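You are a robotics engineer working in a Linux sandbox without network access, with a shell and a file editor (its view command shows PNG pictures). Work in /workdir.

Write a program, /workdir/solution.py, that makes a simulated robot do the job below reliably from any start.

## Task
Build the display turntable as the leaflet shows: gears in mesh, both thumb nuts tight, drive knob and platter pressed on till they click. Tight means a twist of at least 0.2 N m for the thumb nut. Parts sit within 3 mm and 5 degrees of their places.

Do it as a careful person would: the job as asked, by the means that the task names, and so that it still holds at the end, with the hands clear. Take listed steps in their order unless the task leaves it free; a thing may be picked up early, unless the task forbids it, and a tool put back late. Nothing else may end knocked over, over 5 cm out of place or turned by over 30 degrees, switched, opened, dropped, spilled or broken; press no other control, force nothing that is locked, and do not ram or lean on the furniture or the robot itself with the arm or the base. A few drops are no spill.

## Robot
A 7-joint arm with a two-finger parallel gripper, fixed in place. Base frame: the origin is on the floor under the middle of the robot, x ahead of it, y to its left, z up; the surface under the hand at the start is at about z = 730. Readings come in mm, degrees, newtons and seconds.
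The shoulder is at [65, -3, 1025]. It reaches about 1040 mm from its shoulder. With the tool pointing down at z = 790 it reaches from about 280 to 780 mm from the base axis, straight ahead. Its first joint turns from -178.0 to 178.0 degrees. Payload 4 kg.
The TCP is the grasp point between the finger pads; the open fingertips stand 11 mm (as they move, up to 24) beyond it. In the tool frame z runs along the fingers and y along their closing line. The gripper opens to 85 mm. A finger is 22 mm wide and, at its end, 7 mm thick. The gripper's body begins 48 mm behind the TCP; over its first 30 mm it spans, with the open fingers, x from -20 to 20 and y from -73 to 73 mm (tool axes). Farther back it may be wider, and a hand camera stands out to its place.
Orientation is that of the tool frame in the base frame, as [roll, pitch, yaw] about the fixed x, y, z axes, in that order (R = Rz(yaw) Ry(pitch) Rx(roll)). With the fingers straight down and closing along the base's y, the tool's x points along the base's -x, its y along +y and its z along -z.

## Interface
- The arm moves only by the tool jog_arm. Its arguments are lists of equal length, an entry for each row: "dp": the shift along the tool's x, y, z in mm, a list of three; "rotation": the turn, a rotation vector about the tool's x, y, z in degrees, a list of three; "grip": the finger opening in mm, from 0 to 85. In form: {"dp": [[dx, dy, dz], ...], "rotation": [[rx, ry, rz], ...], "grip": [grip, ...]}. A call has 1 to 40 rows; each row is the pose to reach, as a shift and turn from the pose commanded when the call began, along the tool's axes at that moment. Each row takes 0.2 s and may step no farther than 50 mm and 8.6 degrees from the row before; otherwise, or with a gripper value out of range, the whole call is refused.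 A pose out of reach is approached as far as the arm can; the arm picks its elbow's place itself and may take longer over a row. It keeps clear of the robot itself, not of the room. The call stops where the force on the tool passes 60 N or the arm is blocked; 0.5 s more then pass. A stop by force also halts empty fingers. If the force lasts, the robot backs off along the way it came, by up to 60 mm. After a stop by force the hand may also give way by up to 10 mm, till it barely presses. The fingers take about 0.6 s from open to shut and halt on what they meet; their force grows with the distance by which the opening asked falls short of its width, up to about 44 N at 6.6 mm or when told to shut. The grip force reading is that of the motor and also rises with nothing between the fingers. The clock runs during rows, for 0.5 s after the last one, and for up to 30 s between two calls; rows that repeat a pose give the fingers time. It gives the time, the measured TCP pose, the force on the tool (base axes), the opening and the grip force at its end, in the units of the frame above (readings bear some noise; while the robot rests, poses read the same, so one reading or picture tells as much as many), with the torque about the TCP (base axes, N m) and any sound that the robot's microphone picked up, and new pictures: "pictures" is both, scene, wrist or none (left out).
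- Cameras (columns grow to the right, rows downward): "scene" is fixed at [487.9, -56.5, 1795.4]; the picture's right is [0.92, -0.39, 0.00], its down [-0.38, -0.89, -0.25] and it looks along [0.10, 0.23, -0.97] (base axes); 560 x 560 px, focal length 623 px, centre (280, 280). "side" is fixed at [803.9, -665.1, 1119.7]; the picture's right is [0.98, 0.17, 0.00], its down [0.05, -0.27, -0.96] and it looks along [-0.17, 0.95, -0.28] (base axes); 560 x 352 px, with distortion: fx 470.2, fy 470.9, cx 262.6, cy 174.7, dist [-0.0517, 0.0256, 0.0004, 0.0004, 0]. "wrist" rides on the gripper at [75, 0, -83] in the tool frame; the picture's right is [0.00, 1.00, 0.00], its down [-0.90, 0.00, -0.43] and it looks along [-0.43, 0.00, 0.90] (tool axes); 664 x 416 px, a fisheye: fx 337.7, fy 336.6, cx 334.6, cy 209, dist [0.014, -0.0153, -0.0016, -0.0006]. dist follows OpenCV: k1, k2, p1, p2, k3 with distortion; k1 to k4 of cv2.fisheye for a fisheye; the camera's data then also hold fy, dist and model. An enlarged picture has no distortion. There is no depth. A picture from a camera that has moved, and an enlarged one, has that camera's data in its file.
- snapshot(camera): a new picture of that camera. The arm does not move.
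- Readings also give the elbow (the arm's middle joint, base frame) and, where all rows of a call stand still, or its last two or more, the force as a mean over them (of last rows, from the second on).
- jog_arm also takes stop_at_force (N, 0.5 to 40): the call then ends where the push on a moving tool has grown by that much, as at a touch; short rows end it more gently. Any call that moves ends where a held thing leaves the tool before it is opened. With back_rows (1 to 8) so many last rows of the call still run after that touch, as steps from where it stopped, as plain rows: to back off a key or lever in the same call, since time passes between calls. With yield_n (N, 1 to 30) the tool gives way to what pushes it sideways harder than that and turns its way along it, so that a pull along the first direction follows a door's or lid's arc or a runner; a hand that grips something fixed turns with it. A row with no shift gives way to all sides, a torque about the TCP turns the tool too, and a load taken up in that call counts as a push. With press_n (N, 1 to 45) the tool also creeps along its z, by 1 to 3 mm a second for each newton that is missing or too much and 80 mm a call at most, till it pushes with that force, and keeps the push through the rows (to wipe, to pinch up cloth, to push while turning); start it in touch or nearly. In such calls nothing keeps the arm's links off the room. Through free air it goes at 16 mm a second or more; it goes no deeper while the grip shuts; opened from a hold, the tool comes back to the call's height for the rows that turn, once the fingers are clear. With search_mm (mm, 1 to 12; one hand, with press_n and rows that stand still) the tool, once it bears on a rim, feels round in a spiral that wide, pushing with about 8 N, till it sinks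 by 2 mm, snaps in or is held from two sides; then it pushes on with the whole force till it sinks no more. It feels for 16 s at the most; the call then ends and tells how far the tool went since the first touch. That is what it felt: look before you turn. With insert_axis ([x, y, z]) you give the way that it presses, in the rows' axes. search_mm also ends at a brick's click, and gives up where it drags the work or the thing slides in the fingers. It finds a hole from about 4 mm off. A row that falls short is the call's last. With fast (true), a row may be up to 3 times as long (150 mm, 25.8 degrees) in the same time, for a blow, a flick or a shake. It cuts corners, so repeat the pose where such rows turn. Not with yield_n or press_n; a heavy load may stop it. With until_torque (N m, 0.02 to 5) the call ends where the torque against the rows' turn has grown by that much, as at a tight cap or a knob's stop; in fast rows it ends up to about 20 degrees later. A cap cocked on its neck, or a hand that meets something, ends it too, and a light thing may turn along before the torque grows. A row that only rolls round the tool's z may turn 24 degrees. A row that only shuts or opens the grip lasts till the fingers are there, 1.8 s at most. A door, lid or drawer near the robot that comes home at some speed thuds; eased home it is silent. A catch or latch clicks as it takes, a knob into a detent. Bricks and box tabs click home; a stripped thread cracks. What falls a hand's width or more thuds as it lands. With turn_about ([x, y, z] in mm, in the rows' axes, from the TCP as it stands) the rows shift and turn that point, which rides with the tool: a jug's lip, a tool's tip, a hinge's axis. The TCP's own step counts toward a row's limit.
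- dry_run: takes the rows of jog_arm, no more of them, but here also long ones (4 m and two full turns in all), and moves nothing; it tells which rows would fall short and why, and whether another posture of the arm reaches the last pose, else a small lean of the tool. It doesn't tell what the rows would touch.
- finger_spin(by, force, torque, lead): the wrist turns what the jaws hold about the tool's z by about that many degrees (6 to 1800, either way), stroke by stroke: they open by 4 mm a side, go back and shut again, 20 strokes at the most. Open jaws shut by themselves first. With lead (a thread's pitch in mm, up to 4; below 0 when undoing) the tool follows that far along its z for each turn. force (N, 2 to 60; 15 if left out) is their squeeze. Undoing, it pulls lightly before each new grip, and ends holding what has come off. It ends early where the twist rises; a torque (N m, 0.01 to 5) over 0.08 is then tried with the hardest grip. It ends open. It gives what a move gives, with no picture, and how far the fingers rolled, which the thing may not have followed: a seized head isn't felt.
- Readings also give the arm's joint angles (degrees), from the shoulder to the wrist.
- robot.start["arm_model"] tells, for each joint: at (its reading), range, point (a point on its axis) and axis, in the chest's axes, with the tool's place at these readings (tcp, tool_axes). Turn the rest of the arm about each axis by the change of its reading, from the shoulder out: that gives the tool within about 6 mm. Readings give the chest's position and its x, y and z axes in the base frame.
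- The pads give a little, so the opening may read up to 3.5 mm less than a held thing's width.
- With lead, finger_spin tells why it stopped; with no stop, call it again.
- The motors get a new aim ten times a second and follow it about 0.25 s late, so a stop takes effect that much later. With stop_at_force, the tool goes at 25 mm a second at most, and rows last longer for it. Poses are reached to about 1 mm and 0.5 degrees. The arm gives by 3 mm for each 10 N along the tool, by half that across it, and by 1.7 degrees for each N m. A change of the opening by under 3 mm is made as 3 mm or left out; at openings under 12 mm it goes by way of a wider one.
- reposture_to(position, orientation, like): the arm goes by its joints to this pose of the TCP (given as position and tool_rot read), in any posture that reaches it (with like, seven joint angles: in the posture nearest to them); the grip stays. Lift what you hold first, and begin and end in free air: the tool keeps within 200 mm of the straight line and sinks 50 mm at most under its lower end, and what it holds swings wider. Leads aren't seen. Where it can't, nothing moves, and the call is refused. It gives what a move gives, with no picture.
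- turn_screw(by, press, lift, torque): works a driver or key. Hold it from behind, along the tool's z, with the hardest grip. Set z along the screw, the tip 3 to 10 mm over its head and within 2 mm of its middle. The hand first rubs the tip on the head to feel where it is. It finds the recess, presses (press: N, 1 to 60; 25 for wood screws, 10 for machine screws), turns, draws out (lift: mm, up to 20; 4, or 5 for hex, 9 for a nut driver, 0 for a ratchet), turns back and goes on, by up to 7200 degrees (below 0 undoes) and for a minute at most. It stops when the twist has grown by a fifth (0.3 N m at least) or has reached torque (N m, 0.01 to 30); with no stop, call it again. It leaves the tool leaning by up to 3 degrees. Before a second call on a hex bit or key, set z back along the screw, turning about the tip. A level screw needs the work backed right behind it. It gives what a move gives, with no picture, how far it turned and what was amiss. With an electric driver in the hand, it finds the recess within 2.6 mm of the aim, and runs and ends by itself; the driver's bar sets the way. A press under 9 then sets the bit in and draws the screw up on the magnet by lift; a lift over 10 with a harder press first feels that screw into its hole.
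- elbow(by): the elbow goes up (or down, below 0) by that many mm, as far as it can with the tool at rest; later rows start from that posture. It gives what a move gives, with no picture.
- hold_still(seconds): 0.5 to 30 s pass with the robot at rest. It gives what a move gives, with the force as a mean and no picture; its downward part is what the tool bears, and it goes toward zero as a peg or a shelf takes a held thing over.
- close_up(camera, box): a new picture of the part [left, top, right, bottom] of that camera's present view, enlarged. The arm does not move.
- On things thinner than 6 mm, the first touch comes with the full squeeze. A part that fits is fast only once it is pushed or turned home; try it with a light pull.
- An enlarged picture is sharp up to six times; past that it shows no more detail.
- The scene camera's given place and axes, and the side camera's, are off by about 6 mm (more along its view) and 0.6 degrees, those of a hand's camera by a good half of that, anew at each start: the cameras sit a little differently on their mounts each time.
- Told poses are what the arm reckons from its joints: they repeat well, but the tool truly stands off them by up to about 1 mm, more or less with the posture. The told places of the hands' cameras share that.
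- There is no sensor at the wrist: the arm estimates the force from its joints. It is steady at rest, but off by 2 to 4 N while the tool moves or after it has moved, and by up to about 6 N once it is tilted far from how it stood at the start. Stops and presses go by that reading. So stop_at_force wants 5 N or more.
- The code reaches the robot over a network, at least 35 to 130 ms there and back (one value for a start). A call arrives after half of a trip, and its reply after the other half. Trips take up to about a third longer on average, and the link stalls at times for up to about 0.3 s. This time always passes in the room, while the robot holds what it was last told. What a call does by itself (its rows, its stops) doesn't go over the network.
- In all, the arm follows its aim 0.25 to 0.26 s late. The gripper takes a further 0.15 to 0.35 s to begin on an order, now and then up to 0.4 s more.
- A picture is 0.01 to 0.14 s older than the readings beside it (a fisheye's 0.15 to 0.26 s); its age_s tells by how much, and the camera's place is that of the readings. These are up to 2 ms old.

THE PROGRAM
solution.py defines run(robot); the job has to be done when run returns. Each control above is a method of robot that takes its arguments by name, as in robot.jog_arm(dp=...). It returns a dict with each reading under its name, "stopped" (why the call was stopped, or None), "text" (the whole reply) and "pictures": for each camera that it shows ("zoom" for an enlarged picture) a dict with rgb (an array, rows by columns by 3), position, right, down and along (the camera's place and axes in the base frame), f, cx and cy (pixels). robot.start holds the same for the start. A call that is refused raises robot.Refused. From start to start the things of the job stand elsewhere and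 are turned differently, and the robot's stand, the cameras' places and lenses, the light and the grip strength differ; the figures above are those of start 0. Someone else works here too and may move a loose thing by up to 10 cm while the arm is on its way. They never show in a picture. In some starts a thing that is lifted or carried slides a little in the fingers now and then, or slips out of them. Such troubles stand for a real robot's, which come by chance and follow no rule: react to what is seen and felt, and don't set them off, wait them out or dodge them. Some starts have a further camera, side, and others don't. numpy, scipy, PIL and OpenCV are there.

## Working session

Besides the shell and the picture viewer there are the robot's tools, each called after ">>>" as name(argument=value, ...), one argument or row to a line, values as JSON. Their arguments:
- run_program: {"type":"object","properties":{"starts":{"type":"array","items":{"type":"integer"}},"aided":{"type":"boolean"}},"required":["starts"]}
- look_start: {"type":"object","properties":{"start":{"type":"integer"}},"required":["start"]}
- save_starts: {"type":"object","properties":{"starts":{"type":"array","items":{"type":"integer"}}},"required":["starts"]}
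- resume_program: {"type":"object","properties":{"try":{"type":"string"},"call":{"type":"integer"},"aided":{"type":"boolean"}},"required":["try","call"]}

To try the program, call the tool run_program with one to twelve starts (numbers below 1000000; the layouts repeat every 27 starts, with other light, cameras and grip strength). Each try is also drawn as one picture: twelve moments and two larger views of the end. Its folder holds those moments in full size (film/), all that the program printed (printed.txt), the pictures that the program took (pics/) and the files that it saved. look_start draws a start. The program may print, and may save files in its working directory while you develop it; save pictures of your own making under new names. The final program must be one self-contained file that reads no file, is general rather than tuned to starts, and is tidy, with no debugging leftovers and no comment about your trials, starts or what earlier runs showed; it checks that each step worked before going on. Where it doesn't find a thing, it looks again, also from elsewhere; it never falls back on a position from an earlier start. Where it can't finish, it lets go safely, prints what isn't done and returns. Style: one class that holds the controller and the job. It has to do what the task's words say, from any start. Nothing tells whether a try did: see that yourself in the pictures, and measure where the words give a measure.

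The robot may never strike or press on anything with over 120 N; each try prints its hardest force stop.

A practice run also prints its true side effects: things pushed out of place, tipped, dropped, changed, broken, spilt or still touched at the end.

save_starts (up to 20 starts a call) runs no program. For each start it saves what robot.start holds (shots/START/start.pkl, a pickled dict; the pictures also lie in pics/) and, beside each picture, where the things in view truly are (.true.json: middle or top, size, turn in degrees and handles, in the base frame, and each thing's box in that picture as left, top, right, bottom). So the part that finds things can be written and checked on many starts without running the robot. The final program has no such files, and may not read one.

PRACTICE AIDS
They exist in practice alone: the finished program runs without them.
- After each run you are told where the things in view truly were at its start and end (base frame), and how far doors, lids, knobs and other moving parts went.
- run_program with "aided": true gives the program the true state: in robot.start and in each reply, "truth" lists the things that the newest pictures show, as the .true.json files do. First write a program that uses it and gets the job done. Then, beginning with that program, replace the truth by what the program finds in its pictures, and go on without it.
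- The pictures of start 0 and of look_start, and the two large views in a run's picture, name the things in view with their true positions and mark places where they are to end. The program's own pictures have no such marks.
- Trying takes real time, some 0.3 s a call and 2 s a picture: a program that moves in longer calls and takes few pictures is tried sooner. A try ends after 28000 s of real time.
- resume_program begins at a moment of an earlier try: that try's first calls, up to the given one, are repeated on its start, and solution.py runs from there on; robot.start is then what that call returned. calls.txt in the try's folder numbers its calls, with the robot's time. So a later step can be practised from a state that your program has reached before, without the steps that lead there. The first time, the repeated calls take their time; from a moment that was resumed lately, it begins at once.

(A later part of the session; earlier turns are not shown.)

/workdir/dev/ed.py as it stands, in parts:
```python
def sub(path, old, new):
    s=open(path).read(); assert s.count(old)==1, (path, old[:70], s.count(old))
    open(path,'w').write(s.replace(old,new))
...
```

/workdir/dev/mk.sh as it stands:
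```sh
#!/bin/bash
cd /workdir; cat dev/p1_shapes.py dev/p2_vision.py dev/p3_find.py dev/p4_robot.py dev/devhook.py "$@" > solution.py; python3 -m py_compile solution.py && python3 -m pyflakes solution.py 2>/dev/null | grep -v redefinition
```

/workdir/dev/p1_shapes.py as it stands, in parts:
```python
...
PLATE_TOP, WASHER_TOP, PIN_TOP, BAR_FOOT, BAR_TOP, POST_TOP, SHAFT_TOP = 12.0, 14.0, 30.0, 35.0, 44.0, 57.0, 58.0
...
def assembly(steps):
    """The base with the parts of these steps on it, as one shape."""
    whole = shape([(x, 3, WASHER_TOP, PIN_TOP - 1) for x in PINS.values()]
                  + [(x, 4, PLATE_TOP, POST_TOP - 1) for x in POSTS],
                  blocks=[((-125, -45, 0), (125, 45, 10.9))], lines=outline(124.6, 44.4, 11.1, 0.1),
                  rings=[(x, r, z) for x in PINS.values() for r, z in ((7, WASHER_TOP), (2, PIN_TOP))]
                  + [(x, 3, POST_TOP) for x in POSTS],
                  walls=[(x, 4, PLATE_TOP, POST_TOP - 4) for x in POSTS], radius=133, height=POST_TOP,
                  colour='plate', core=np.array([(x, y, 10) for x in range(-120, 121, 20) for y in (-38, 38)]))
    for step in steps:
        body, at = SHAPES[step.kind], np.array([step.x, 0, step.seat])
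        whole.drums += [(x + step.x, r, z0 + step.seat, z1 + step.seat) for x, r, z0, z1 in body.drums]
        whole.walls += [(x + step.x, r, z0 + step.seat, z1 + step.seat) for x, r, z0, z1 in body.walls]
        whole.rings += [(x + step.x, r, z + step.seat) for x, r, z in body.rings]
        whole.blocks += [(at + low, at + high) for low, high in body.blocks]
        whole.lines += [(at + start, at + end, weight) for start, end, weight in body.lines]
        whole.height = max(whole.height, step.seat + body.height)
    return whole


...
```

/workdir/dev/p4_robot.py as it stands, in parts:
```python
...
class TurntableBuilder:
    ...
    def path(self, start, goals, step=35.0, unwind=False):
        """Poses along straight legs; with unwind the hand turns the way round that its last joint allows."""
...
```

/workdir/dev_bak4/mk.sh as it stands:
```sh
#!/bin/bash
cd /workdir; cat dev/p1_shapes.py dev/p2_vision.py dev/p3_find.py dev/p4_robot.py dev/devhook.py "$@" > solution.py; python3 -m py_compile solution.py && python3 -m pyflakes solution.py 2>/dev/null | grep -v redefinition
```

```bash
cd /workdir; sed -n 1,470p dev/p4_robot.py
```

```text
# ---------------------------------------------------------------- the robot and the job

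FLY_HEIGHT = 78.0
ATTEMPTS = 7
NUT_TWIST, LEAST_NUT_TWIST = 0.4, 0.25
MOST_PUSH = 42.0
PUSH = 45.0
SURVEY_PLACES = ((-230, -120), (230, -120), (-290, 90), (290, 90), (0, -180))
SURVEY_VIEWS = ((270, 0), (220, 70), (320, -70))


class TurntableBuilder:
    """Drives the robot, keeps track of where things are and builds the turntable.

    Whatever goes wrong in a step raises RuntimeError; the step then starts over from what is seen.
    """

    def __init__(self, robot):
        self.robot = robot
        self.clicked = False
        self.read(robot.start)
        self.aim = self.tool.copy()
        self.grip = 85.0
        self.lenses = dict(robot.start['pictures'])
        self.corrections = {'wrist': np.eye(4), 'scene': np.eye(4)}
        model = robot.start['arm_model']
        shoulder, elbow, wrist = (np.array(model['point'][i]) for i in (1, 3, 5))
        self.shoulder = np.array([*model['point'][0][:2], shoulder[2]]) + robot.start['chest position']
        self.upper_arm, self.forearm = norm(elbow - shoulder), norm(wrist - elbow)
        self.arm_length, self.hand_length = self.upper_arm + self.forearm, norm(wrist - model['tcp'])
        self.mat = self.leaflet = self.base = self.held = None
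        self.loose = []
        self.lost_at = {}
        self.fitted = []
        self.done = []

    # ------------------------------------------------------------ moving

    def read(self, reply):
        self.reply = reply
        self.tool = frame(reply['position'])
        self.tool[:3, :3] = Rotation.from_euler('xyz', reply['tool_rot'], degrees=True).as_matrix()
        self.clicked |= bool(re.search(r'heard:.*(snap|click)', reply.get('text') or ''))
        return reply

    def jog(self, poses, grip=None, **options):
        """Runs the tool through the poses, a row each; tells whether it got through unstopped."""
        self.grip = self.grip if grip is None else float(np.clip(grip, 0, 85))
        through = True
        for first in range(0, len(poses), 40):
            rows = [inverse(self.aim) @ pose for pose in poses[first:first + 40]]
            reply = self.read(self.robot.jog_arm(
                dp=[row[:3, 3].tolist() for row in rows], rotation=[rotation_of(row).tolist() for row in rows],
                grip=[self.grip] * len(rows), **options))
            through = not reply['stopped'] and 'out of reach' not in reply['text']
            self.aim = self.aim @ rows[-1] if through else self.tool.copy()
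            if not through:
                break
        if self.held is not None and self.reply['opening'] < self.held.width - 6:
            kind, self.held, self.grip = self.held.kind, None, 85.0
            self.lost_at[kind] = self.tool[:3, 3]
            raise RuntimeError(f'the {kind} has slipped out of the fingers')
        return through

    def bearing(self, point):
        return heading(point - self.shoulder)

    def roll_of(self, pose):
        """The hand's yaw against the arm's plane, which is about the last joint's angle."""
        return wrap(yaw_and_lean(pose)[0] - self.bearing(pose[:3, 3]))

    def path(self, start, goals, step=35.0, unwind=False):
        """Poses along straight legs; with unwind the hand turns the way round that its last joint allows."""
        joints = self.reply['joint angles']
        roll = joints[6] + joints[4] * np.cos(np.radians(joints[5]))
        roll += wrap(self.roll_of(start) - roll)
        state = np.r_[start[:3, 3], self.bearing(start[:3, 3]) + roll, yaw_and_lean(start)[1]]
        poses = []
        for goal in goals:
            end = np.r_[goal[:3, 3], self.bearing(goal[:3, 3]) + self.roll_of(goal), yaw_and_lean(goal)[1]]
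            change = end - state
            if not unwind:
                change[3] = wrap(change[3])
            count = int(np.ceil(max(norm(change[:3]) / step, (abs(change[3]) + norm(change[4:])) / 7, 0.5)))
            for share in np.arange(1, count + 1) / count:
                between = state + change * share
                poses.append(hand_pose(between[:3], between[3], between[4:]))
            state = state + change
        return poses

    def line_to(self, goal, step=20.0, rest=2, unwind=False, **options):
        return self.jog(self.path(self.aim, [goal], step, unwind) + [goal] * rest, **options)

    def feel_to(self, goal, step):
        """Goes towards the goal till it meets something; tells whether it got there."""
        return self.line_to(goal, step, stop_at_force=9)

        self.jog([self.aim] * 3, grip=opening)

    def reach_to(self, pose):
        """The vector from the shoulder to the wrist when the tool is at the pose."""
        return carry(pose, (0, 0, -self.hand_length)) - self.shoulder

    def reachable(self, pose, spare=8.0):
        """Tells whether the arm, with its elbow up and its wrist not bent backwards, gets the tool to the pose."""
        reach = self.reach_to(pose)
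        span = norm(reach)
        if not 235 < span < self.arm_length - spare or abs(self.roll_of(pose)) > 155:
            return False
        dip = np.arccos((span ** 2 + self.forearm ** 2 - self.upper_arm ** 2) / (2 * span * self.forearm))
        forearm = Rotation.from_euler('ZY', [np.arctan2(reach[1], reach[0]), np.arccos(reach[2] / span) + dip])
        twist, bend, roll = (forearm.inv() * Rotation.from_matrix(pose[:3, :3])).as_euler('ZYZ', degrees=True)
        return (bend < 112 and bend * np.cos(np.radians(twist)) > -5
                and abs(wrap(roll + 180 * (abs(twist) < 90))) < 160)

    def obstacles(self, but=None):
        """The shapes and poses of all that stands about, but for a loose part or the base."""
        found = [(SHAPES[thing.kind], thing.pose) for thing in self.loose if thing is not but]
        if self.base is not None and but is not self.base:
            found.append((assembly(self.fitted), self.base))
        if self.leaflet is not None:
            found += [(LEAFLET_SOLIDS, self.leaflet @ frame(rotation=(-LEAFLET_LEAN, 0, 0))), (ROOM, self.mat)]
        return found

    def balls(self, opening, cargo=True):
        """The hand and what it holds as balls (x, y, z, radius) in the tool frame."""
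        if self.held is None or not cargo:
            return hand_balls(opening)
        hull = SHAPES[self.held.kind].hull
        points = carry(self.held.pose, np.vstack([hull, hull[::2] * (0.5, 0.5, 1)]))
        return np.vstack([hand_balls(opening), np.c_[points, np.ones(len(points))]])

    def clearance(self, poses, opening, but=None, cargo=True, ground=True):
        """The least gap between the obstacles and the hand and forearm at these poses."""
        balls = self.balls(opening, cargo)
        wrists = np.array([carry(pose, (0, 0, -self.hand_length)) for pose in poses])
        points = np.vstack([carry(pose, balls[:, :3]) for pose in poses]
                           + [wrists + unit(self.shoulder - wrists) * (1, 1, 0) * along for along in (70, 140, 210)])
        radii = np.r_[np.tile(balls[:, 3], len(poses)), np.full(3 * len(poses), 50.0)]
        gaps = [distance_to(body, pose, points) - radii for body, pose in self.obstacles(but)]
        if ground:
            gaps.append((points[:, 2] - radii - self.mat[2, 3])[radii > 8])
        return min(gap.min() for gap in gaps)

    def aloft(self, pose):
        """The pose, raised if need be so that hand and cargo pass over all that stands on the mat."""
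        balls = self.balls(self.grip)
        bottom = (carry(pose, balls[:, :3])[:, 2] - balls[:, 3]).min()
        height = max(FLY_HEIGHT, assembly(self.fitted).height + 12)
        return shifted(pose, UP * max(0.0, self.mat[2, 3] + height - bottom))

    def route(self, start, end, opening):
        """The poses of the freest way between two poses aloft."""
        best = None
        for back, up in ((0, 0), (0, 40), (60, 0), (60, 40), (120, 20), (180, 40), (240, 60)):
            for shares in ((0, 1), (1, 0), (1, 1)) if back else ((1, 1),):
                detour = [shifted(pose, UP * up - self.mat[:3, 1] * back * share)
                          for pose, share in zip((start, end), shares)]
                poses = self.path(start, detour + [end] if back or up else [end], 18 if self.held else 35, True)
                spans = norm([self.reach_to(pose) for pose in poses], axis=1)
                merit = min(self.clearance(poses, opening), 14) - 0.01 * (back + up)
                merit -= 30 * (spans.max() > self.arm_length - 2 or spans.min() < 228)
                if best is None or merit > best[0]:
                    best = merit, poses
            if best[0] > 11:
                break
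        if best[0] < 0:
            raise RuntimeError('there is no free way for the hand')
        return best[1]

    def travel(self, goal, grip=None):
        """Takes the hand up, across by a free route and down to the goal."""
        if abs(self.reply['joint angles'][2]) > 35 and abs(self.reply['joint angles'][5]) > 20:
            self.read(self.robot.elbow(by=300))
            self.aim = self.tool.copy()
        opening = max(self.reply['opening'], self.grip if grip is None else grip)
        start, end = self.aloft(self.aim), self.aloft(goal)
        rise = self.path(self.aim, [start], 15) if start[2, 3] > self.aim[2, 3] + 0.1 else []
        sink = self.path(end, [goal], 20) if end[2, 3] > goal[2, 3] + 0.1 else []
        if not self.jog(rise + self.route(start, end, opening) + sink + [goal] * 3, grip):
            raise RuntimeError('the arm has not got where it was sent')
        error = inverse(self.aim) @ self.tool
        if norm(error[:3, 3]) > 0.7 or norm(rotation_of(error)) > 0.4:
            self.aim = self.tool.copy()

    def stand_aside(self, bearing):
        """Swings the hand, high and close to the robot, round to the bearing."""
        now, roll = self.bearing(self.aim[:3, 3]), np.clip(self.roll_of(self.aim), -120, 120)
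        bearings = np.linspace(now, bearing, 2 + int(abs(bearing - now) / 20))
        goals = [hand_pose(self.shoulder + level(each) * 380 + UP * 20, each + roll) for each in bearings]
        self.jog(self.path(self.aim, goals, unwind=True) + goals[-1:] * 2)

    # ------------------------------------------------------------ looking

    def view_of(self, picture, camera, but):
        """The picture with all that may hide things in it."""
        view = make_view(picture, self.corrections[camera])
        view.screens = self.obstacles(but) + [(hand_shape(self.reply['opening']), self.tool)]
        if self.held is not None and but is not self.held:
            view.screens.append((SHAPES[self.held.kind], self.tool @ self.held.pose))
        return view

    def snapshot(self, camera='wrist', but=None):
        return self.view_of(self.robot.snapshot(camera=camera)['pictures'][camera], camera, but)

    def close_up(self, point, radius, camera='wrist', but=None):
        """An enlarged view of what lies within the radius of the point."""
        wide = make_view(self.lenses[camera], self.corrections[camera])
        if camera == 'wrist':
            wide.pose = self.tool @ CAMERA_POSE @ self.corrections[camera]
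        size = np.array(wide.rgb.shape[1::-1])
        half = max(radius * pixels_per_mm(wide, point), size[0] / 12)
        centre = np.clip(project(wide, point), 20, size - 20)
        box = np.r_[np.maximum(centre - half, 0), np.minimum(centre + half, size)]
        reply = self.robot.close_up(camera=camera, box=[int(edge) for edge in box])
        return self.view_of(reply['pictures']['zoom'], camera, but)

    def go_and_face(self, point, distance, yaw, lean=(0, 0, 0)):
        """Puts the wrist camera at that distance from the point, as near as it can to that attitude.

        Tells whether there was a place for it.
        """
        bearing = self.bearing(point)
        options = sorted((abs(tilt) + abs(twist) / 2, tilt, twist)
                         for tilt in range(-20, 61, 10) for twist in (0, -25, 25, -50, 50))
        for _, tilt, twist in options:
            pose = hand_pose((0, 0, 0), yaw + twist, lean + lean_towards(bearing, tilt))
            pose = shifted(pose, point - carry(pose @ CAMERA_POSE, (0, -0.22 * distance, 0.975 * distance)))
            if self.reachable(pose) and self.clearance([pose], 85) > 25:
                self.travel(pose)
                return True
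        return False

    def get_bearings(self):
        """Finds the mat, the leaflet and the base; if need be with the arm out of the scene camera's way."""
        camera = self.lenses['scene']
        sight = np.array(camera['along'])
        ahead = self.bearing(camera['position'] + sight * (BENCH_TOP - camera['position'][2]) / sight[2])
        side = 1 if self.bearing(self.tool[:3, 3]) > ahead else -1
        for aside in (None, 60 * side, -60 * side, 0):
            if aside is not None:
                self.stand_aside(ahead + aside)
            if aside == 0:
                self.line_to(hand_pose(self.aim[:3, 3] + UP * 120, ahead, lean_towards(ahead, 45)), unwind=True)
            if self.find_bench('wrist' if aside == 0 else 'scene') and self.calibrate():
                return
        raise LookupError('the mat, the leaflet and the base are not to be made out')

    def find_bench(self, camera):
        """Tells whether the camera shows the mat, the leaflet and the base."""
        self.leaflet = self.base = None
        view = self.snapshot(camera)
        self.mat = find_mat(view, BENCH_TOP + MAT_THICKNESS)
        if self.mat is None:
            return False
        leaflet = find_leaflet(view, self.mat @ frame((0, 40, 0)), 90)
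        self.note('bench', self.mat, leaflet)
        self.leaflet = leaflet.pose
        return leaflet.support > 0.4 and self.find_base(camera, self.mat, MAT_HALF)

    def find_base(self, camera, ground, half):
        """Looks for the base within half (x, y) of the ground pose; tells whether it is there."""
        body, wide = assembly(self.fitted), self.snapshot(camera, self.base)
        places = (pose for _, pose in spot(wide, body, ground, half)
                  if in_sight(wide, carry(pose, body.core)).mean() > 0.6)
        for pose in islice(places, 4):
            view = self.close_up(carry(pose, UP * 20), 150, camera, self.base)
            seen = fit_base(view, body, pose, 10, (-2.5, -1.2, 0, 1.2, 2.5, 177.5, 178.8, 180, 181.2, 182.5))
            self.note('find base', camera, seen)
            if seen.support > (0.5 if self.fitted else 0.7):
                self.base = upright((*seen.pose[:2, 3], ground[2, 3]), heading(seen.pose[:3, 0]))
                return True
        return False

    def facing(self):
        """The heading square to the base that points away from the robot."""
        bearing = self.bearing(self.base[:3, 3])
        return bearing + wrap(heading(self.base[:3, 1]) - bearing, 180)

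    def calibrate(self):
        """Measures the wrist camera's error and the base's pose from views of the base; tells whether they agree."""
        body, guess, sightings, misses = assembly([]), self.base, [], 0
        for turn, tilt in ((0, 0), (0, 25), (60, 25), (100, 0), (0, -25), (-60, -25), (-100, 0)):
            middle = carry(self.base, UP * 20)
            if misses < 2 and self.go_and_face(middle, 240, self.facing() + turn,
                                               lean_towards(self.bearing(middle) + 90, tilt)):
                view = self.close_up(middle, 150, but=self.base)
                seen = fit_base(view, body, self.base, *((16, (0,)) if sightings else (36, (0, -1.2, 1.2))))
                self.note('calibration view', turn, tilt, seen)
                misses += seen.support < 0.75
                if seen.support >= 0.75:
                    self.base = upright((*seen.pose[:2, 3], guess[2, 3]), heading(seen.pose[:3, 0]))
                    sightings.append((view, seen))
        if len(sightings) < 4:
            return False
        correction, base, error = solve_camera(sightings, self.base)
        self.note('calibrated', correction, rotation_of(correction), base, error)
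        if error < 0.5:
            self.corrections['wrist'], self.base = correction, base
            self.mat, self.leaflet = (shifted(pose, base[:3, 3] - guess[:3, 3]) for pose in (self.mat, self.leaflet))
        return error < 0.5

    def measure_leaflet(self):
        """Measures the leaflet with the wrist camera, so that the hand can work close beside it."""
        foot = self.leaflet[:3, 3]
        if self.go_and_face(foot, 300, heading(self.leaflet[:3, 1]), lean_towards(self.bearing(foot), 20)):
            view = self.snapshot()
            view.screens = view.screens[-1:]
            seen = find_leaflet(view, self.leaflet, 24)
            self.note('leaflet', seen)
            if seen.support > 0.4:
                self.leaflet = seen.pose

    def measure_base(self, step):
        """Measures the base about the step's place; gives that view."""
        body = assembly(self.fitted)
        whole = step.kind == 'bridge bar'
        view = self.close_up(carry(self.base, (step.x, 0, 25)), 140 if whole else 75, but=self.base)
        seen = fit(view, body, snap(view, body, [self.base], 3)[0], (3, 3, 0, 0, 0, 1 if whole else 0.05))
        self.note('base', seen)
        if seen.support > 0.45:
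            self.base = seen.pose
            view.screens.append((body, self.base))
            return view
        for turn in (0, 70, -70):
            if (self.go_and_face(self.base[:3, 3], 300, self.facing() + turn)
                    and self.find_base('wrist', self.base, (130, 130))):
                raise RuntimeError('the base has been moved')
        raise RuntimeError('the base is not to be seen')

    def measure_part(self, kind, poses, span, but=None):
        """Measures a part in a close-up; gives its pose, or None if it is not within span of the poses.

        A gear's pose has a tooth on its x axis.
        """
        body = SHAPES[kind]
        view = self.close_up(middle_of(body, poses[0]), body.radius + body.height / 3 + span + 6, but=but)
        seen = best_fit(view, body, poses + [flipped(body, poses[0])] * (180 in body.topples), span)
        self.note('part', kind, seen, colour_share(view, body, seen.pose), likeness(view, body, seen))
        if likeness(view, body, seen) < 0.66:
            return None
        if body.teeth and tilt_of(seen.pose) < 45:
            phase = tooth_phase(view, body, seen.pose)[0]
            return seen.pose @ upright((0, 0, 0), wrap(phase - heading(seen.pose[:3, 0]), 360 / body.teeth))
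        return seen.pose

    def measure_held(self):
        """Measures how the part sits in the fingers."""
        body = SHAPES[self.held.kind]
        pose = self.tool @ self.held.pose
        if body.lines:
            view = self.close_up(carry(self.tool, (35, 0, 22)), 85)
        else:
            view = self.close_up(middle_of(body, pose), body.radius + body.height / 3 + 14)
        view.screens = [(hand_shape(self.held.width), self.tool)]
        seen = best_fit(view, body, [shifted(pose, -UP * slide) for slide in (0, 3, 6, 9)], 2, self.tool[:3, :2].T)
        self.note('held', self.held.kind, seen, inverse(self.tool) @ seen.pose, self.held.pose)
        if seen.support < 0.55:
            raise RuntimeError(f'the {self.held.kind} is not to be made out in the fingers')
        self.held.pose = inverse(self.tool) @ seen.pose

    def missing(self, kind):
        """How many parts of the kind are neither built in, nor in the hand, nor known to lie somewhere."""
        return sum(step.kind == kind for step in STEPS) - sum(
            thing is not None and thing.kind == kind for thing in self.fitted + self.loose + [self.held])

    def is_vacant(self, body, pose):
        """Tells whether nothing known stands where the part is thought to be."""
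        inner = carry(pose, 0.6 * body.hull + 0.4 * body.hull.mean(axis=0))
        return min(distance_to(*obstacle, inner).min() for obstacle in self.obstacles()) > 0.5

    def is_at_rest(self, body, pose):
        """Tells whether the part, so posed, bears on the mat or on something known."""
        hull = carry(pose, body.hull)
        gaps = [distance_to(*obstacle, hull).min() for obstacle in self.obstacles()]
        return self.is_vacant(body, pose) and -6 < min(*gaps, hull[:, 2].min() - self.mat[2, 3]) < 4

    def likely_places(self, view, body, grounds, fallen=False):
        """The free places on the grounds, each a pose and a reach, that look most like the part."""
        found = [each for ground in grounds for each in spot(view, body, *ground, fallen)]
        pixels = []
        for _, pose in sorted(found, key=lambda each: -each[0]):
            pixel = project(view, middle_of(body, pose))
            if (all(norm(pixel - other) > 12 for other in pixels)
                    and colour_share(view, body, pose) > 0.4 and self.is_vacant(body, pose)):
                pixels.append(pixel)
                yield pose

    def note_standing(self, view, kind, ground):
        """Notes each new part of the kind that the view shows on the ground and that a close-up bears out."""
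        body = SHAPES[kind]
        for rank, pose in enumerate(islice(self.likely_places(view, body, [ground]), 4)):
            seen = best_fit(view, body, resting_poses(body, pose, self.mat), 5)
            if likeness(view, body, seen) < (0.35 if self.missing(kind) and body.teeth and not rank else 0.55):
                continue
            self.note('candidate', kind, seen, likeness(view, body, seen))
            pose = self.measure_part(kind, [seen.pose] + resting_poses(body, seen.pose, self.mat), 4)
            if pose is None or not self.is_vacant(body, pose):
                continue
            if not self.missing(kind):
                self.forget(min((thing for thing in self.loose if thing.kind == kind),
                                key=lambda thing: norm(thing.pose[:3, 3] - pose[:3, 3])))
            self.loose.append(SimpleNamespace(kind=kind, pose=pose))
            if not self.missing(kind):
                return

    def glance(self, body, views, guess):
        """Adds a close-up of a part that lies anyhow about the guess to the views; gives its fit and its likeness."""
        views.append(self.close_up(middle_of(body, guess), body.radius + body.height / 3 + 26))
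        seen = fit_tumbled(views, body, guess, 20)
        self.note('glance', len(views), seen, middle_of(body, seen.pose), tilt_of(seen.pose), colour_share(views[-1], body, seen.pose))
        return seen.pose, likeness(views[-1], body, seen)

    def note_fallen(self, view, kind, ground):
        """Notes a part of the kind that lies anyhow, also on top of things, if views from two sides agree on it."""
        body, (centre, half) = SHAPES[kind], ground
        grounds, leads = [ground, (shifted(centre, UP * PLATE_TOP), half)], []
        if norm((centre - self.base)[:2, 3]) < 250:
            grounds += [(self.base @ frame(UP * z), (135, 65)) for z in (26, 46)]
        for guess in islice(self.likely_places(view, body, grounds, True), 5):
            views = []
            leads.append((*self.glance(body, views, guess), views))
        for pose, like, views in sorted(leads, key=lambda lead: -lead[1])[:2]:
            for turn in (60, -60, 0):
                middle = middle_of(body, pose)
                yaw = self.bearing(middle) + turn
                if like > 0.5 and self.go_and_face(middle, 190, yaw, lean_towards(yaw, 10)):
                    pose, like = self.glance(body, views, pose)
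                    if like > 0.72 and self.is_at_rest(body, pose):
                        self.loose.append(SimpleNamespace(kind=kind, pose=pose))
                        return

    def look_around(self, centre, half, kinds, dropped=None):
        """Looks for parts of these kinds within half of the centre; the dropped kind may lie anyhow."""
        view = self.snapshot()
        ground = upright((*centre[:2], self.mat[2, 3]), heading(self.mat[:3, 0])), (half, half)
        for kind in kinds:
            self.note_standing(view, kind, ground)
        if dropped and self.missing(dropped):
            self.note_fallen(view, dropped, ground)

    def forget(self, thing):
        self.loose = [other for other in self.loose if other is not thing]

    def lose(self, thing):
        """Gives up what was known of the part, but for where to begin looking for it."""
        self.forget(thing)
        self.lost_at[thing.kind] = thing.pose[:3, 3]

    def survey(self, places, views, dropped=None):
        """Looks at one place after another till no part is missing, or none of the dropped kind."""
        for distance, turn in views:
            for place in sorted(places, key=lambda place: norm(place - self.tool[:3, 3])):
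                kinds = [kind for kind in SHAPES if self.missing(kind)]
                if not kinds or dropped and dropped not in kinds:
                    return
                if self.go_and_face(place, distance, self.bearing(place) + turn):
                    self.look_around(place, 220, kinds, dropped)

    def mat_places(self):
        return [carry(self.mat, (x, y, 0)) for x, y in SURVEY_PLACES]

    def search(self, kind):
        """Looks for a missing part from several sides: where it went missing, then all over the mat."""
        if kind in self.lost_at:
            self.survey([np.r_[self.lost_at.pop(kind)[:2], self.mat[2, 3]]], SURVEY_VIEWS, kind)
        self.survey(self.mat_places() + [self.base[:3, 3]], SURVEY_VIEWS, kind)

    # ------------------------------------------------------------ picking up and putting down
```

```bash
cd /workdir; sed -n 471,919p dev/p4_robot.py
```

```text
    def grasp_pose(self, body, option):
        """The tool, so turned, placed where its pads cover the most of the grip; None if they cannot."""
        width, *ends = option.grip
        tip, middle = finger_reach(width), carry(option.pose, (option.along, 0, np.mean(ends)))
        axis = option.pose[:3, 2] @ option.tool[:3, :3]
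        offsets = np.array(list(product(np.arange(-14.0, 14.5), [0], tip + np.arange(-20, 6, 0.25))))
        origins = middle - carry(option.tool, offsets)
        corners = carry(option.tool, list(product((-11, 11), (-width / 2 - 15, width / 2 + 15), (tip, tip - 35))))
        free = origins[:, 2] + corners[:, 2].min() > max(self.mat[2, 3], lowest(body, option.pose)) + 1.5
        ledges = [(radius, z) for _, radius, *zs in body.drums if radius > width / 2 + 0.5 for z in zs]
        for radius, z in ledges + ([] if option.slant else [(width, ends[0])]):
            chord = np.linspace(-1, 1, 11) * np.sqrt(radius ** 2 - width ** 2 / 4)
            points = offsets[:, None] + axis * (z - np.mean(ends)) + np.outer(chord, np.cross((0, 1, 0), axis))
            free &= ~((np.abs(points[..., 0]) < 12.7) & (points[..., 2] < tip + 1.7)).any(axis=1)
        band = offsets[:, None] + np.outer(np.linspace(*ends, 25) - np.mean(ends), axis)
        cover = ((np.abs(band[..., 0]) < 10) & (band[..., 2] < tip - 2 * abs(axis[0]))).mean(axis=1) * free
        best = np.argmax(cover - 0.002 * norm(offsets - (0, 0, tip - 10), axis=1))
        return shifted(option.tool, origins[best]) if cover[best] * np.ptp(ends) > 4 else None

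    def grasp_options(self, thing, keep):
        """The ways to close the fingers square to the part's axis, at any slant to it; the handiest first."""
        body, bearing, options = SHAPES[thing.kind], self.bearing(thing.pose[:3, 3]), []
        angles = np.array([(0, 0), (180, 0)] if body.lines else list(product(
            range(0, 360, 15), [slant for slant in range(-176, 181, 4) if abs(slant) != 4])))
        for pose in [thing.pose] + [flipped(body, thing.pose)] * (thing.kind == 'spacer'):
            axis = pose[:3, 2]
            closing = pose[:3, 1] if body.lines else unit(np.cross(axis, level(bearing) if abs(axis[2]) > 0.9 else UP))
            turns = (Rotation.from_matrix(np.column_stack([np.cross(closing, axis), closing, axis]))
                     * Rotation.from_euler('ZY', angles * (1, -1), degrees=True))
            tools = turns.as_matrix() * (1, -1, -1)
            yaws = 2 * np.degrees(np.arctan2(*turns.as_quat()[:, 2:].T))
            rises, slants = np.degrees(np.arcsin(np.clip(tools[:, 2], -1, 1))), angles[:, 1]
            costs = ((np.abs(slants) + np.abs(rises[:, 1])) / 6 + 4 * (slants != 0) + 3 * (rises[:, 0] < -10)
                     + np.abs(wrap(yaws - bearing)) / 60)
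            if keep is not None:
                costs += np.degrees(Rotation.from_matrix(keep.tool[:3, :3].T @ tools).magnitude()) / 15
            spans = norm(middle_of(body, pose) - tools[..., 2] * self.hand_length - self.shoulder, axis=1)
            for i in np.flatnonzero((rises[:, 2] < -10) & (rises[:, 0] > -47) & (spans < self.arm_length + 25)):
                tool = np.eye(4)
                tool[:3, :3] = tools[i]
                options += [SimpleNamespace(cost=costs[i] + 5 * rank + bool(along) * 12 + abs(along) / 30, pose=pose,
                                            tool=tool, slant=slants[i], grip=grip, along=along)
                            for rank, grip in enumerate(body.grips)
                            for along in (range(-105, 106, 15) if body.lines else (0,))]
        return sorted(options, key=lambda option: option.cost)

    def plan_grasp(self, thing, keep=None):
        """The best free grasp, near the one to keep; along the part's axis if there is room. None if there is none."""
        body, best = SHAPES[thing.kind], None
        for option in self.grasp_options(thing, keep):
            if best is not None and option.cost > best.cost:
                break
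            grasp, lean = self.grasp_pose(body, option), norm(yaw_and_lean(option.tool)[1])
            if grasp is None:
                continue
            near = shifted(grasp, 32 * (UP if tilt_of(option.pose) < 25 else -grasp[:3, 2]))
            above = shifted(grasp, UP * (80 - lean / 3) - grasp[:3, 2] * lean * 0.7)
            for spare in (16, 9) if self.reachable(grasp) and self.reachable(above) else ():
                opening = option.grip[0] + spare
                gap = self.clearance([grasp, near, above], opening, but=thing)
                cost = option.cost + 0.3 * max(0, 16 - gap) + 2 * max(0, 6 - gap) + (16 - spare) / 5
                if gap > 1.5 and (best is None or cost < best.cost):
                    best = SimpleNamespace(**{**vars(option), 'cost': cost}, grasp=grasp, near=near, above=above,
                                           opening=opening, gap=gap)
        return best

    def plan_push(self, thing):
        """Where the shut fingers go down beside the part, and the push from there that leaves it the most room."""
        body, balls, best = SHAPES[thing.kind], hand_balls(0), None
        hull, middle, backs = carry(thing.pose, body.hull), middle_of(body, thing.pose), np.arange(0, 150, 2)
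        for way in circle(1, 12) @ upright((0, 0, 0), heading(thing.pose[:3, 0]))[:3, :3].T:
            rooms = [np.min([distance_to(*obstacle, hull + way * PUSH * share) for obstacle in self.obstacles(thing)], axis=0)
                     for share in (0, 0.2, 0.5, 1)]
            if np.min(rooms) < min(rooms[0].min() - 1, 2) or beyond_mat(self.mat, middle + way * PUSH).max() > -20:
                continue
            for turn, z in product(range(0, 360, 90), np.arange(self.mat[2, 3] + 2.5, hull[:, 2].max() - 3, 2)):
                pose = hand_pose((*middle[:2], z + finger_reach(0)), heading(way) + turn)
                points = carry(pose, balls[:, :3]) - way * backs[:, None, None]
                gaps = distance_to(body, thing.pose, points.reshape(-1, 3)).reshape(len(backs), -1) - balls[:, 3]
                start = shifted(pose, -way * (backs[gaps.min(axis=1) < 2.5].max(initial=0) + 2))
                poses = [shifted(start, by) for by in (UP * 70, UP * 20, *np.outer(np.linspace(0, PUSH, 6), way))]
                gap = self.clearance(poses, 0, but=thing) if all(map(self.reachable, poses)) else 0
                merit = np.minimum(rooms[-1], 30).mean() + min(gap, 4) - (z - self.mat[2, 3]) / 3
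                if gap > 1 and (best is None or merit > best[0]):
                    best = merit, start, way * PUSH
        if best is None:
            self.lose(thing)
            raise RuntimeError(f'there is no way to get at the {thing.kind}')
        return best[1:]

    def push_clear(self, thing):
        """Pushes the part gently away from what hems it in."""
        start, push = self.plan_push(thing)
        self.note('plan push', thing.kind, thing.pose, start, push)
        self.travel(shifted(start, UP * 30), 0)
        self.lose(thing)
        if self.feel_to(start, 3):
            self.feel_to(shifted(start, push), 3)
        self.line_to(self.aloft(shifted(self.aim, -push / 10)), 10)

    def choose(self, kind):
        """The part to take next and its grasp: one of the kind, or a neighbour that is in its way.

        A part that leaves no room for the fingers is pushed into the open first.
        """
        for _ in range(4):
            if self.missing(kind):
                self.search(kind)
            things = sorted((thing for thing in self.loose if thing.kind == kind),
                            key=lambda thing: norm(thing.pose[:3, 3] - self.shoulder))
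            if not things:
                raise LookupError(f'the {kind} is not to be found')
            for thing in things:
                if plan := self.plan_grasp(thing):
                    return thing, plan
            for other in [other for other in self.loose if other.kind != kind]:
                self.forget(other)
                blocks = self.plan_grasp(things[0]) is not None
                self.loose.append(other)
                if blocks and (plan := self.plan_grasp(other)):
                    return other, plan
            self.push_clear(things[0])
        raise RuntimeError(f'there is no free grasp on the {kind}')

    def approach(self, thing, plan):
        """Takes the hand over the part and looks at it and its neighbours anew; gives the grasp, if there is one."""
        self.note('plan', thing.kind, thing.pose, plan.grasp, plan.slant, plan.gap, plan.opening)
        self.travel(plan.above, plan.opening)
        poses = [thing.pose] + resting_poses(SHAPES[thing.kind], thing.pose, self.mat)
        pose = self.measure_part(thing.kind, poses, 12, thing)
        if pose is None:
            self.lose(thing)
        else:
            thing.pose = pose
        self.look_around(thing.pose[:3, 3], 130,
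                         [kind for kind in SHAPES if any(step.kind == kind for step in STEPS[len(self.done):])])
        return self.plan_grasp(thing, plan) if any(other is thing for other in self.loose) else None

    def pick(self, thing, plan):
        """Picks up the part; from the base it pulls no harder than a loose part needs."""
        kind, width = thing.kind, plan.grip[0]
        if norm(rotation_of(inverse(self.aim) @ plan.above)) > 8:
            self.travel(plan.above)
        self.line_to(plan.near, rest=0, grip=plan.opening)
        if not self.feel_to(plan.grasp, 4):
            if norm((self.tool - plan.grasp)[:3, 3]) > 3:
                raise RuntimeError(f'the fingers have met something at the {kind}')
            self.line_to(shifted(self.aim, UP))
        self.set_grip(0)
        if not -4.5 < self.reply['opening'] - width < 2.5:
            self.set_grip(plan.opening)
            raise RuntimeError(f'the fingers have not closed on the {kind}')
        self.held = SimpleNamespace(kind=kind, width=width, pose=inverse(self.tool) @ plan.pose)
        self.held.pose = shifted(self.held.pose, -carry(self.held.pose, UP * np.mean(plan.grip[1:])) * (0, 1, 0))
        self.forget(thing)
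        start, lifted = self.aim, shifted(self.aim, UP * 25)
        guard = {'stop_at_force': 9} if lowest(SHAPES[kind], plan.pose) > self.mat[2, 3] + 8 else {}
        if not self.jog(self.path(start, [lifted], 8) + self.path(lifted, [plan.above]) + [plan.above] * 2, **guard):
            self.line_to(start, 5)
            self.let_go()
            raise RuntimeError(f'the {kind} is stuck')
        self.measure_held()

    def holding(self, point, yaw):
        """The tool pose that has the held part upright with its foot at the point, turned to yaw."""
        return upright(point, yaw) @ inverse(self.held.pose)

    def part_yaw(self, hand_yaw):
        """The yaw of the held part, upright, when the hand's camera is towards hand_yaw."""
        return hand_yaw - yaw_and_lean(inverse(self.held.pose))[0]

    def let_go(self, spare=9.0):
        """Takes the load off the held part, opens the fingers and rises clear of it."""
        width, self.lost_at[self.held.kind] = self.held.width, self.tool[:3, 3]
        self.line_to(self.tool, rest=1)
        self.held = None
        self.set_grip(width + spare)
        self.line_to(self.aloft(shifted(self.aim, UP * 30)), 15, rest=0)

    def lowered(self, yaw, tilt):
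        """The tool pose, with that yaw and lean, at which the held part touches down about the origin."""
        tool = hand_pose((0, 0, 0), yaw, lean_towards(yaw, tilt))
        hull = carry(tool @ self.held.pose, SHAPES[self.held.kind].hull)
        return shifted(tool, -np.r_[hull[:, :2].mean(axis=0), hull[:, 2].min()])

    def plan_put_down(self):
        """The tool pose that sets the held part on a free place of the mat where it is easy to take anew.

        The part stands there if the hand can lean so far that it rights itself; else it lies on its side.
        """
        body, standing, opening = SHAPES[self.held.kind], lean_to_stand(self.held.pose), self.held.width + 16
        balls = np.array([ball for ball in hand_balls(opening) if ball[3] > 8])
        for off in (*np.arange(0, body.rights_from, 7), *body.topples[:1]):
            tilt = standing - np.sign(standing) * off
            if (carry(self.lowered(0, tilt), balls[:, :3])[:, 2] - balls[:, 3]).min() > 4.5:
                break
        lying, best = off > body.rights_from, None
        margin = (body.radius, body.width) if body.lines else body.radius + 20
        places = level_grid(self.mat, MAT_HALF - margin, 25.0).reshape(-1, 3)
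        costs = np.abs(norm(places - self.shoulder, axis=1) - 690) / 30 + norm(places - self.tool[:3, 3], axis=1) / 60
        for place, cost in zip(places[np.argsort(costs)], np.sort(costs)):
            bearing = self.bearing(place)
            for yaw in heading(self.mat[:3, 0]) + np.array([0, 180]) if body.lines else bearing + np.arange(-150, 151, 30):
                worth = -cost - abs(wrap(yaw - bearing)) / 45
                if best is not None and worth + 25 < best[0]:
                    continue
                goal = shifted(self.lowered(yaw, tilt), place)
                toward = heading(-(goal @ self.held.pose)[:3, 2]) if lying else yaw if body.lines else bearing
                again = hand_pose(place + UP * 35, toward, lean_towards(toward, 50 * lying))
                if all(map(self.reachable, (goal, shifted(goal, UP * 80), again, shifted(again, UP * 90)))):
                    gap = min(self.clearance([goal], opening, ground=False),
                              self.clearance([again], body.width + 16, cargo=False, ground=False))
                    if gap > 4 and (best is None or worth + min(gap, 25) > best[0]):
                        best = worth + min(gap, 25), goal
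        if best is None:
            raise RuntimeError(f'there is no free place for the {self.held.kind}')
        return best[1]

    def put_down(self):
        goal, kind, body = self.plan_put_down(), self.held.kind, SHAPES[self.held.kind]
        self.travel(shifted(goal, UP * 30))
        self.feel_to(shifted(goal, -UP * 2), 2)
        pose = self.tool @ self.held.pose
        self.note('put down', pose)
        if tilt_of(pose) < body.rights_from + 5:
            pose = upright((*pose[:2, 3], self.mat[2, 3]), heading(pose[:3, 0]))
        self.let_go(16)
        self.loose.append(SimpleNamespace(kind=kind, pose=pose))

    def fetch(self, kind):
        """Ends with a part of the kind square in the fingers; one that had to be taken otherwise is taken anew."""
        for _ in range(8):
            if self.held is not None:
                self.put_down()
            thing, plan = self.choose(kind)
            plan = self.approach(thing, plan)
            if plan is not None:
                self.pick(thing, plan)
                if (thing.kind == kind and self.held.width == SHAPES[kind].width and not plan.along
                        and tilt_of(frame(rotation=(180, 0, 0)) @ self.held.pose) < 6):
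                    return
        raise RuntimeError(f'the {kind} does not come to sit square in the fingers')

    # ------------------------------------------------------------ building

    def place_of(self, step, z):
        return carry(self.base, (step.x, 0, z))

    def stand_off(self, step, yaw):
        """The tool pose short of the step's place from which the camera sees that place past the held part."""
        body = SHAPES[step.kind]
        over = self.holding(self.place_of(step, max(FLY_HEIGHT, step.mouth + 20)), yaw)
        back = level(self.facing()) * 55 if body.lines else level(yaw_and_lean(over)[0]) * max(55, body.radius + 20)
        return shifted(over, -back)

    def plan_insertion(self, step):
        """The yaw of the held part at which the hand has the most room to set it on and let it go."""
        body = SHAPES[step.kind]
        if body.lines:
            return heading(self.base[:3, 0])
        best = None
        for turn in range(-105, 106, 15):
            yaw = self.part_yaw(self.facing() + turn)
            poses = [self.holding(self.place_of(step, z), yaw) for z in (step.seat, step.mouth + 20)]
            poses.append(self.stand_off(step, yaw))
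            if all(self.reachable(pose, 3) for pose in poses):
                merit = min(self.clearance(poses, body.width + 9, cargo=False), 6) - abs(turn) / 40
                if best is None or merit > best[0]:
                    best = merit, yaw
        if best is None:
            raise RuntimeError(f'the place of the {step.kind} is out of reach')
        return best[1]

    def meshing_yaw(self, step, view, yaw):
        """The yaw nearest to the given one at which the held gear's teeth fall between its neighbour's."""
        teeth = SHAPES[step.kind].teeth
        if not teeth or not self.fitted:
            return yaw
        mate, line = self.fitted[-1], heading(self.base[:3, 0])
        phase, clarity = tooth_phase(view, SHAPES[mate.kind], upright(self.place_of(mate, mate.seat)))
        self.note('mate', phase, clarity)
        meshed = line + 180 / teeth - (phase - line - 180) * SHAPES[mate.kind].teeth / teeth
        return yaw + wrap(meshed - yaw, 360 / teeth) if clarity > 0.3 else yaw

    def height_of_held(self):
        return carry(inverse(self.base) @ self.tool, self.held.pose[:3, 3])[2]

    def set_on(self, step):
        """Lowers the held part onto its pin, post or shaft till it rests there.

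        Stopped at the mouth, it is tried a little aside; caught on the way down, it is stirred and a gear is turned.
        """
        body, yaw = SHAPES[step.kind], self.plan_insertion(step)
        self.travel(self.stand_off(step, yaw))
        self.measure_held()
        view = self.measure_base(step)
        yaw = heading(self.base[:3, 0]) if body.lines else self.meshing_yaw(step, view, yaw)
        self.line_to(self.holding(self.place_of(step, max(FLY_HEIGHT - 8, step.mouth + 12)), yaw), rest=0)
        self.line_to(self.holding(self.place_of(step, step.mouth + 6), yaw), 10, rest=3)
        self.measure_held()
        self.note('hover', inverse(self.base) @ self.tool @ self.held.pose)
        self.clicked = False
        z, aside, jams = step.mouth + 6, np.zeros(3), 0
        for nudge in (*circle(1.3, 4), *circle(2.4, 6)):
            heights = np.r_[np.arange(z, step.rest - 2.5, -1.5), [step.rest - 2.5] * 3]
            poses = [self.holding(self.place_of(step, height) + aside, yaw) for height in heights]
            self.line_to(poses[0])
            self.jog(poses[1:], stop_at_force=9)
            self.note('down', inverse(self.base) @ self.tool @ self.held.pose)
            if step.rest + 1.8 <= self.height_of_held() < step.mouth - 3:
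                self.jog([self.aim] * 3, press_n=9, search_mm=3)
                self.aim, jams = self.tool.copy(), jams + 1
                yaw += 110 / body.teeth if body.teeth else 0
                self.note('down searched', inverse(self.base) @ self.tool @ self.held.pose)
            else:
                aside = nudge
            if self.height_of_held() < step.rest + 1.8:
                return
            if jams == 5:
                break
            z = self.height_of_held() + 3
        raise RuntimeError(f'the {step.kind} does not go on')

    def press_home(self, step):
        """Presses the held part straight down till it clicks."""
        start, idle = self.tool.copy(), self.reply['force'][2]
        for _ in range(20):
            if self.clicked or self.reply['force'][2] - idle > MOST_PUSH - 5:
                break
            drift = (self.tool - start)[:3, 3] * (1, 1, 0)
            self.line_to(shifted(self.aim, -drift - UP * 2.5), 1.5)
        self.line_to(shifted(start, UP * (self.tool - start)[2, 3]), 5)
        if not self.clicked:
            raise RuntimeError(f'the {step.kind} has not clicked')

    def height_in_place(self, step):
        """Looks at the part's place, if need be from more sides; gives the height of its foot if it sits there.

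        A part that lies there amiss is noted as a loose part.
        """
        others, place, amiss = [other for other in self.fitted if other is not step], self.place_of(step, step.seat), []
        self.loose = [thing for thing in self.loose if thing.kind != step.kind or norm((thing.pose[:3, 3] - place)[:2]) > 9]
        heights = sorted({step.seat, step.rest, (step.seat + step.rest) / 2, step.seat + 7, step.mouth})
        for turn in (0, 60):
            self.fitted = others + [step]
            try:
                if not turn or not self.go_and_face(place, 200, self.facing() + turn):
                    self.travel(self.aloft(hand_pose(self.place_of(step, 70) - level(self.facing()) * 45, self.facing())))
            finally:
                self.fitted = others
            pose = self.measure_part(step.kind, [self.base @ frame((step.x, 0, z)) for z in heights], 3)
            if pose is not None:
                x, y, z = carry(inverse(self.base), pose[:3, 3])
                if (np.hypot(x - step.x, y) < 2.5 and step.seat - 2.5 < z < step.rest + 2.5 and tilt_of(pose) < 10
                        and (self.clicked or step.kind not in PUSH_FITS)):
                    self.fitted.append(step)
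                    return z
                amiss = [SimpleNamespace(kind=step.kind, pose=pose)]
        self.loose += amiss
        return None

    def twist_on_nut(self):
        """Grips the nut and turns it on a little; gives the twist that this takes."""
        opening = self.grip
        self.set_grip(0)
        before = self.reply['torque'][2]
        self.jog([self.aim @ upright((0, 0, 0), turn) for turn in (1, 2, 3, 4, 4)])
        during = self.reply['torque'][2]
        self.set_grip(opening)
        return during - (before + self.reply['torque'][2]) / 2

    def tighten(self, step, height):
        """Spins the nut down its post from that height till it is tight."""
        width = SHAPES[step.kind].width

        def around_nut(yaw, lift=0.0):
            return hand_pose(self.place_of(step, max(height, step.seat) + 3.3 + finger_reach(width) + lift), yaw)

        self.travel(around_nut(self.facing(), 25), width + 10)
        if not self.feel_to(around_nut(self.facing()), 4):
            raise RuntimeError('the fingers have met something at the thumb nut')
        for _ in range(7):
            reply = self.read(self.robot.finger_spin(by=1800, torque=NUT_TWIST, lead=0.8 * THREAD_PITCH))
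            self.aim, self.grip = self.tool.copy(), reply['opening']
            height -= reply['fingers rolled'] / 360 * THREAD_PITCH
            if reply['stopped'] or height < step.seat:
                twist = self.twist_on_nut()
                self.note('twist', twist, height)
                if twist > LEAST_NUT_TWIST:
                    return
            self.line_to(around_nut(yaw_and_lean(self.aim)[0]))
        raise RuntimeError('the thumb nut does not get tight')

    def carry_out(self, step):
        """Gets the step's part onto its place and fastens it there."""
        self.clicked = False
        for attempt in range(ATTEMPTS):
            try:
                height = self.height_in_place(step) if attempt and self.held is None else None
                if height is None:
                    self.fetch(step.kind)
                    self.set_on(step)
                    if step.kind in PUSH_FITS:
                        self.press_home(step)
                    self.let_go()
                    height = self.height_in_place(step)
                if height is not None and step.kind == 'thumb nut':
                    self.tighten(step, height)
                    self.line_to(self.aloft(self.aim), 15, rest=0)
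                    height = self.height_in_place(step)
                if height is None or height > step.seat + 2.5:
                    raise RuntimeError(f'the {step.kind} does not sit in its place')
                self.lost_at.pop(step.kind, None)
                self.done.append(step)
                return
            except RuntimeError as trouble:
                print(f'{trouble}; trying again')
                self.note('TROUBLE', trouble)
                self.line_to(self.aloft(self.aim), 10)
        raise RuntimeError(f'giving up on the {step.kind}')

    def withdraw(self):
        """Puts down what the hand still holds and takes the hand clear of everything."""
        if self.held is not None:
            self.put_down()
        if self.base is not None:
            self.line_to(self.aloft(self.aim), 15, rest=0)
            self.travel(hand_pose(carry(self.mat, (0, -170, 200)), self.bearing(self.mat[:3, 3])))

    def assemble(self):
        self.get_bearings()
        self.measure_leaflet()
        self.survey(self.mat_places(), SURVEY_VIEWS[:1])
        for step in STEPS:
            self.carry_out(step)

    def build(self):
        for stage in (self.assemble, self.withdraw):
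            try:
                stage()
            except (RuntimeError, LookupError, self.robot.Refused) as trouble:
                print(f'Stopped: {trouble}.')
        undone = [step.kind for step in STEPS[len(self.done):]]
        print('Not done: ' + ', '.join(undone) if undone else 'The turntable is built.')


def run(robot):
    TurntableBuilder(robot).build()
```

```bash
cd /workdir; cat dev/ed.py; python3 - <<'E'
import sys; sys.path.insert(0,'dev')
from ed import *
sub(p1, """                  colour='plate', core=np.array([(x, y, 10) for x in range(-120, 121, 20) for y in (-38, 38)]))
""", """                  colour='plate', core=np.array([(x, y, 10) for x in range(-120, 121, 20) for y in (-38, 38)]),
                  hull=np.array(list(product((-125, 125), (-45, 45), (0, PLATE_TOP)))))
""")
E
dev/mk.sh; cat dev/t9.py; (time python3 dev/t9.py) 2>&1 | tail -30
```

```text
def sub(path, old, new):
    s=open(path).read(); assert s.count(old)==1, (path, old[:70], s.count(old))
    open(path,'w').write(s.replace(old,new))
def between(path, start, end, new):
    s=open(path).read(); assert s.count(start)==1, (start, s.count(start)); a=s.index(start); b=s.index(end,a+1)
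    open(path,'w').write(s[:a]+new+s[b:])
p1,p2,p3,p4=['/workdir/dev/'+f for f in ('p1_shapes.py','p2_vision.py','p3_find.py','p4_robot.py')]
import sys; sys.path.insert(0,'dev')
from lib import *
body=assembly([])
v=load('runs/018_start17/pics/012_zoom.png'); w=load('runs/018_start17/pics/011_scene.png')
mat=find_mat(w,732); c=spot(w,body,mat,MAT_HALF)
print([(round(m,2),np.round(p[:3,3]),round(heading(p[:3,0]))) for m,p in c[:5]])
pose=c[0][1]; ims=[]
for yaw in (0,180):
    s=fit(v,body,pose@upright((0,0,0),yaw),(5,5,10,0,0,1),(4,3,2,1.5,1,0.6)); print(s.pose[:3,3],s.support); ims.append(overlay(v,[(body,s.pose)],2))
    t=time.time()
    poses=[pose@upright((0,0,z),yaw+d) for z in range(-18,19,9) for d in (-2.5,-1.25,0,1.25,2.5)]
    p=snap(v,body,poses,10,step=1.0)[0]
    s=fit(v,body,p,(5,5,10,0,0,1),(2,1.5,1,0.6)); print(' snap',s.pose[:3,3],heading(s.pose[:3,0]),s.support,time.time()-t); ims.append(overlay(v,[(body,s.pose)],2))
sheet([i[300:850] for i in ims],'/tmp/m.png',2,800)
[(np.float32(0.44), array([639., 281., 732.]), -45), (np.float32(0.34), array([860., 314., 732.]), 167), (np.float32(0.33), array([800., 321., 732.]), -58), (np.float32(0.3), array([924., 268., 732.]), 32), (np.float32(0.3), array([888., 314., 732.]), -108)]
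[637.95706482 276.2785529  742.29349266] 0.41465053763440857
 snap [646.64639961 282.39726023 722.06185766] -45.05393886449464 0.946236559139785 0.2602217197418213
[635.05507053 274.16375901 748.08786597] 0.3068335588633288
 snap [650.90240097 276.07851223 725.04737665] 134.8730128511919 0.47023004059539913 0.24199509620666504

real	0m2.726s
user	0m2.774s
sys	0m0.166s
```

```bash
cd /workdir; dev/mk.sh dev/inject2.py; grep -n "^DROP" solution.py; cat dev/show.py
```

```text
1651:DROP = range(6, 11)
import sys,re
f=sys.argv[1]; mode=sys.argv[2] if len(sys.argv)>2 else 'brief'
L=open(f'/workdir/runs/{f}/log.txt').read().split('\n')
if mode=='brief':
    for l in L:
        if (not l.startswith(('  #','[')) or re.search(r'\] (TROUBLE|calibrated|twist|put down|down|plan|dropped|   truth)|heard|left the tool|out of reach|blocked|passed',l)): print(l[:230])
else:
    a,b=int(mode),int(sys.argv[3])
    for l in L:
        m=re.match(r'\s*[#\[](\d+)',l)
        if m: n=int(m.group(1))
        if 'n' in dir() and a<=n<=b: print(l[:260])
```

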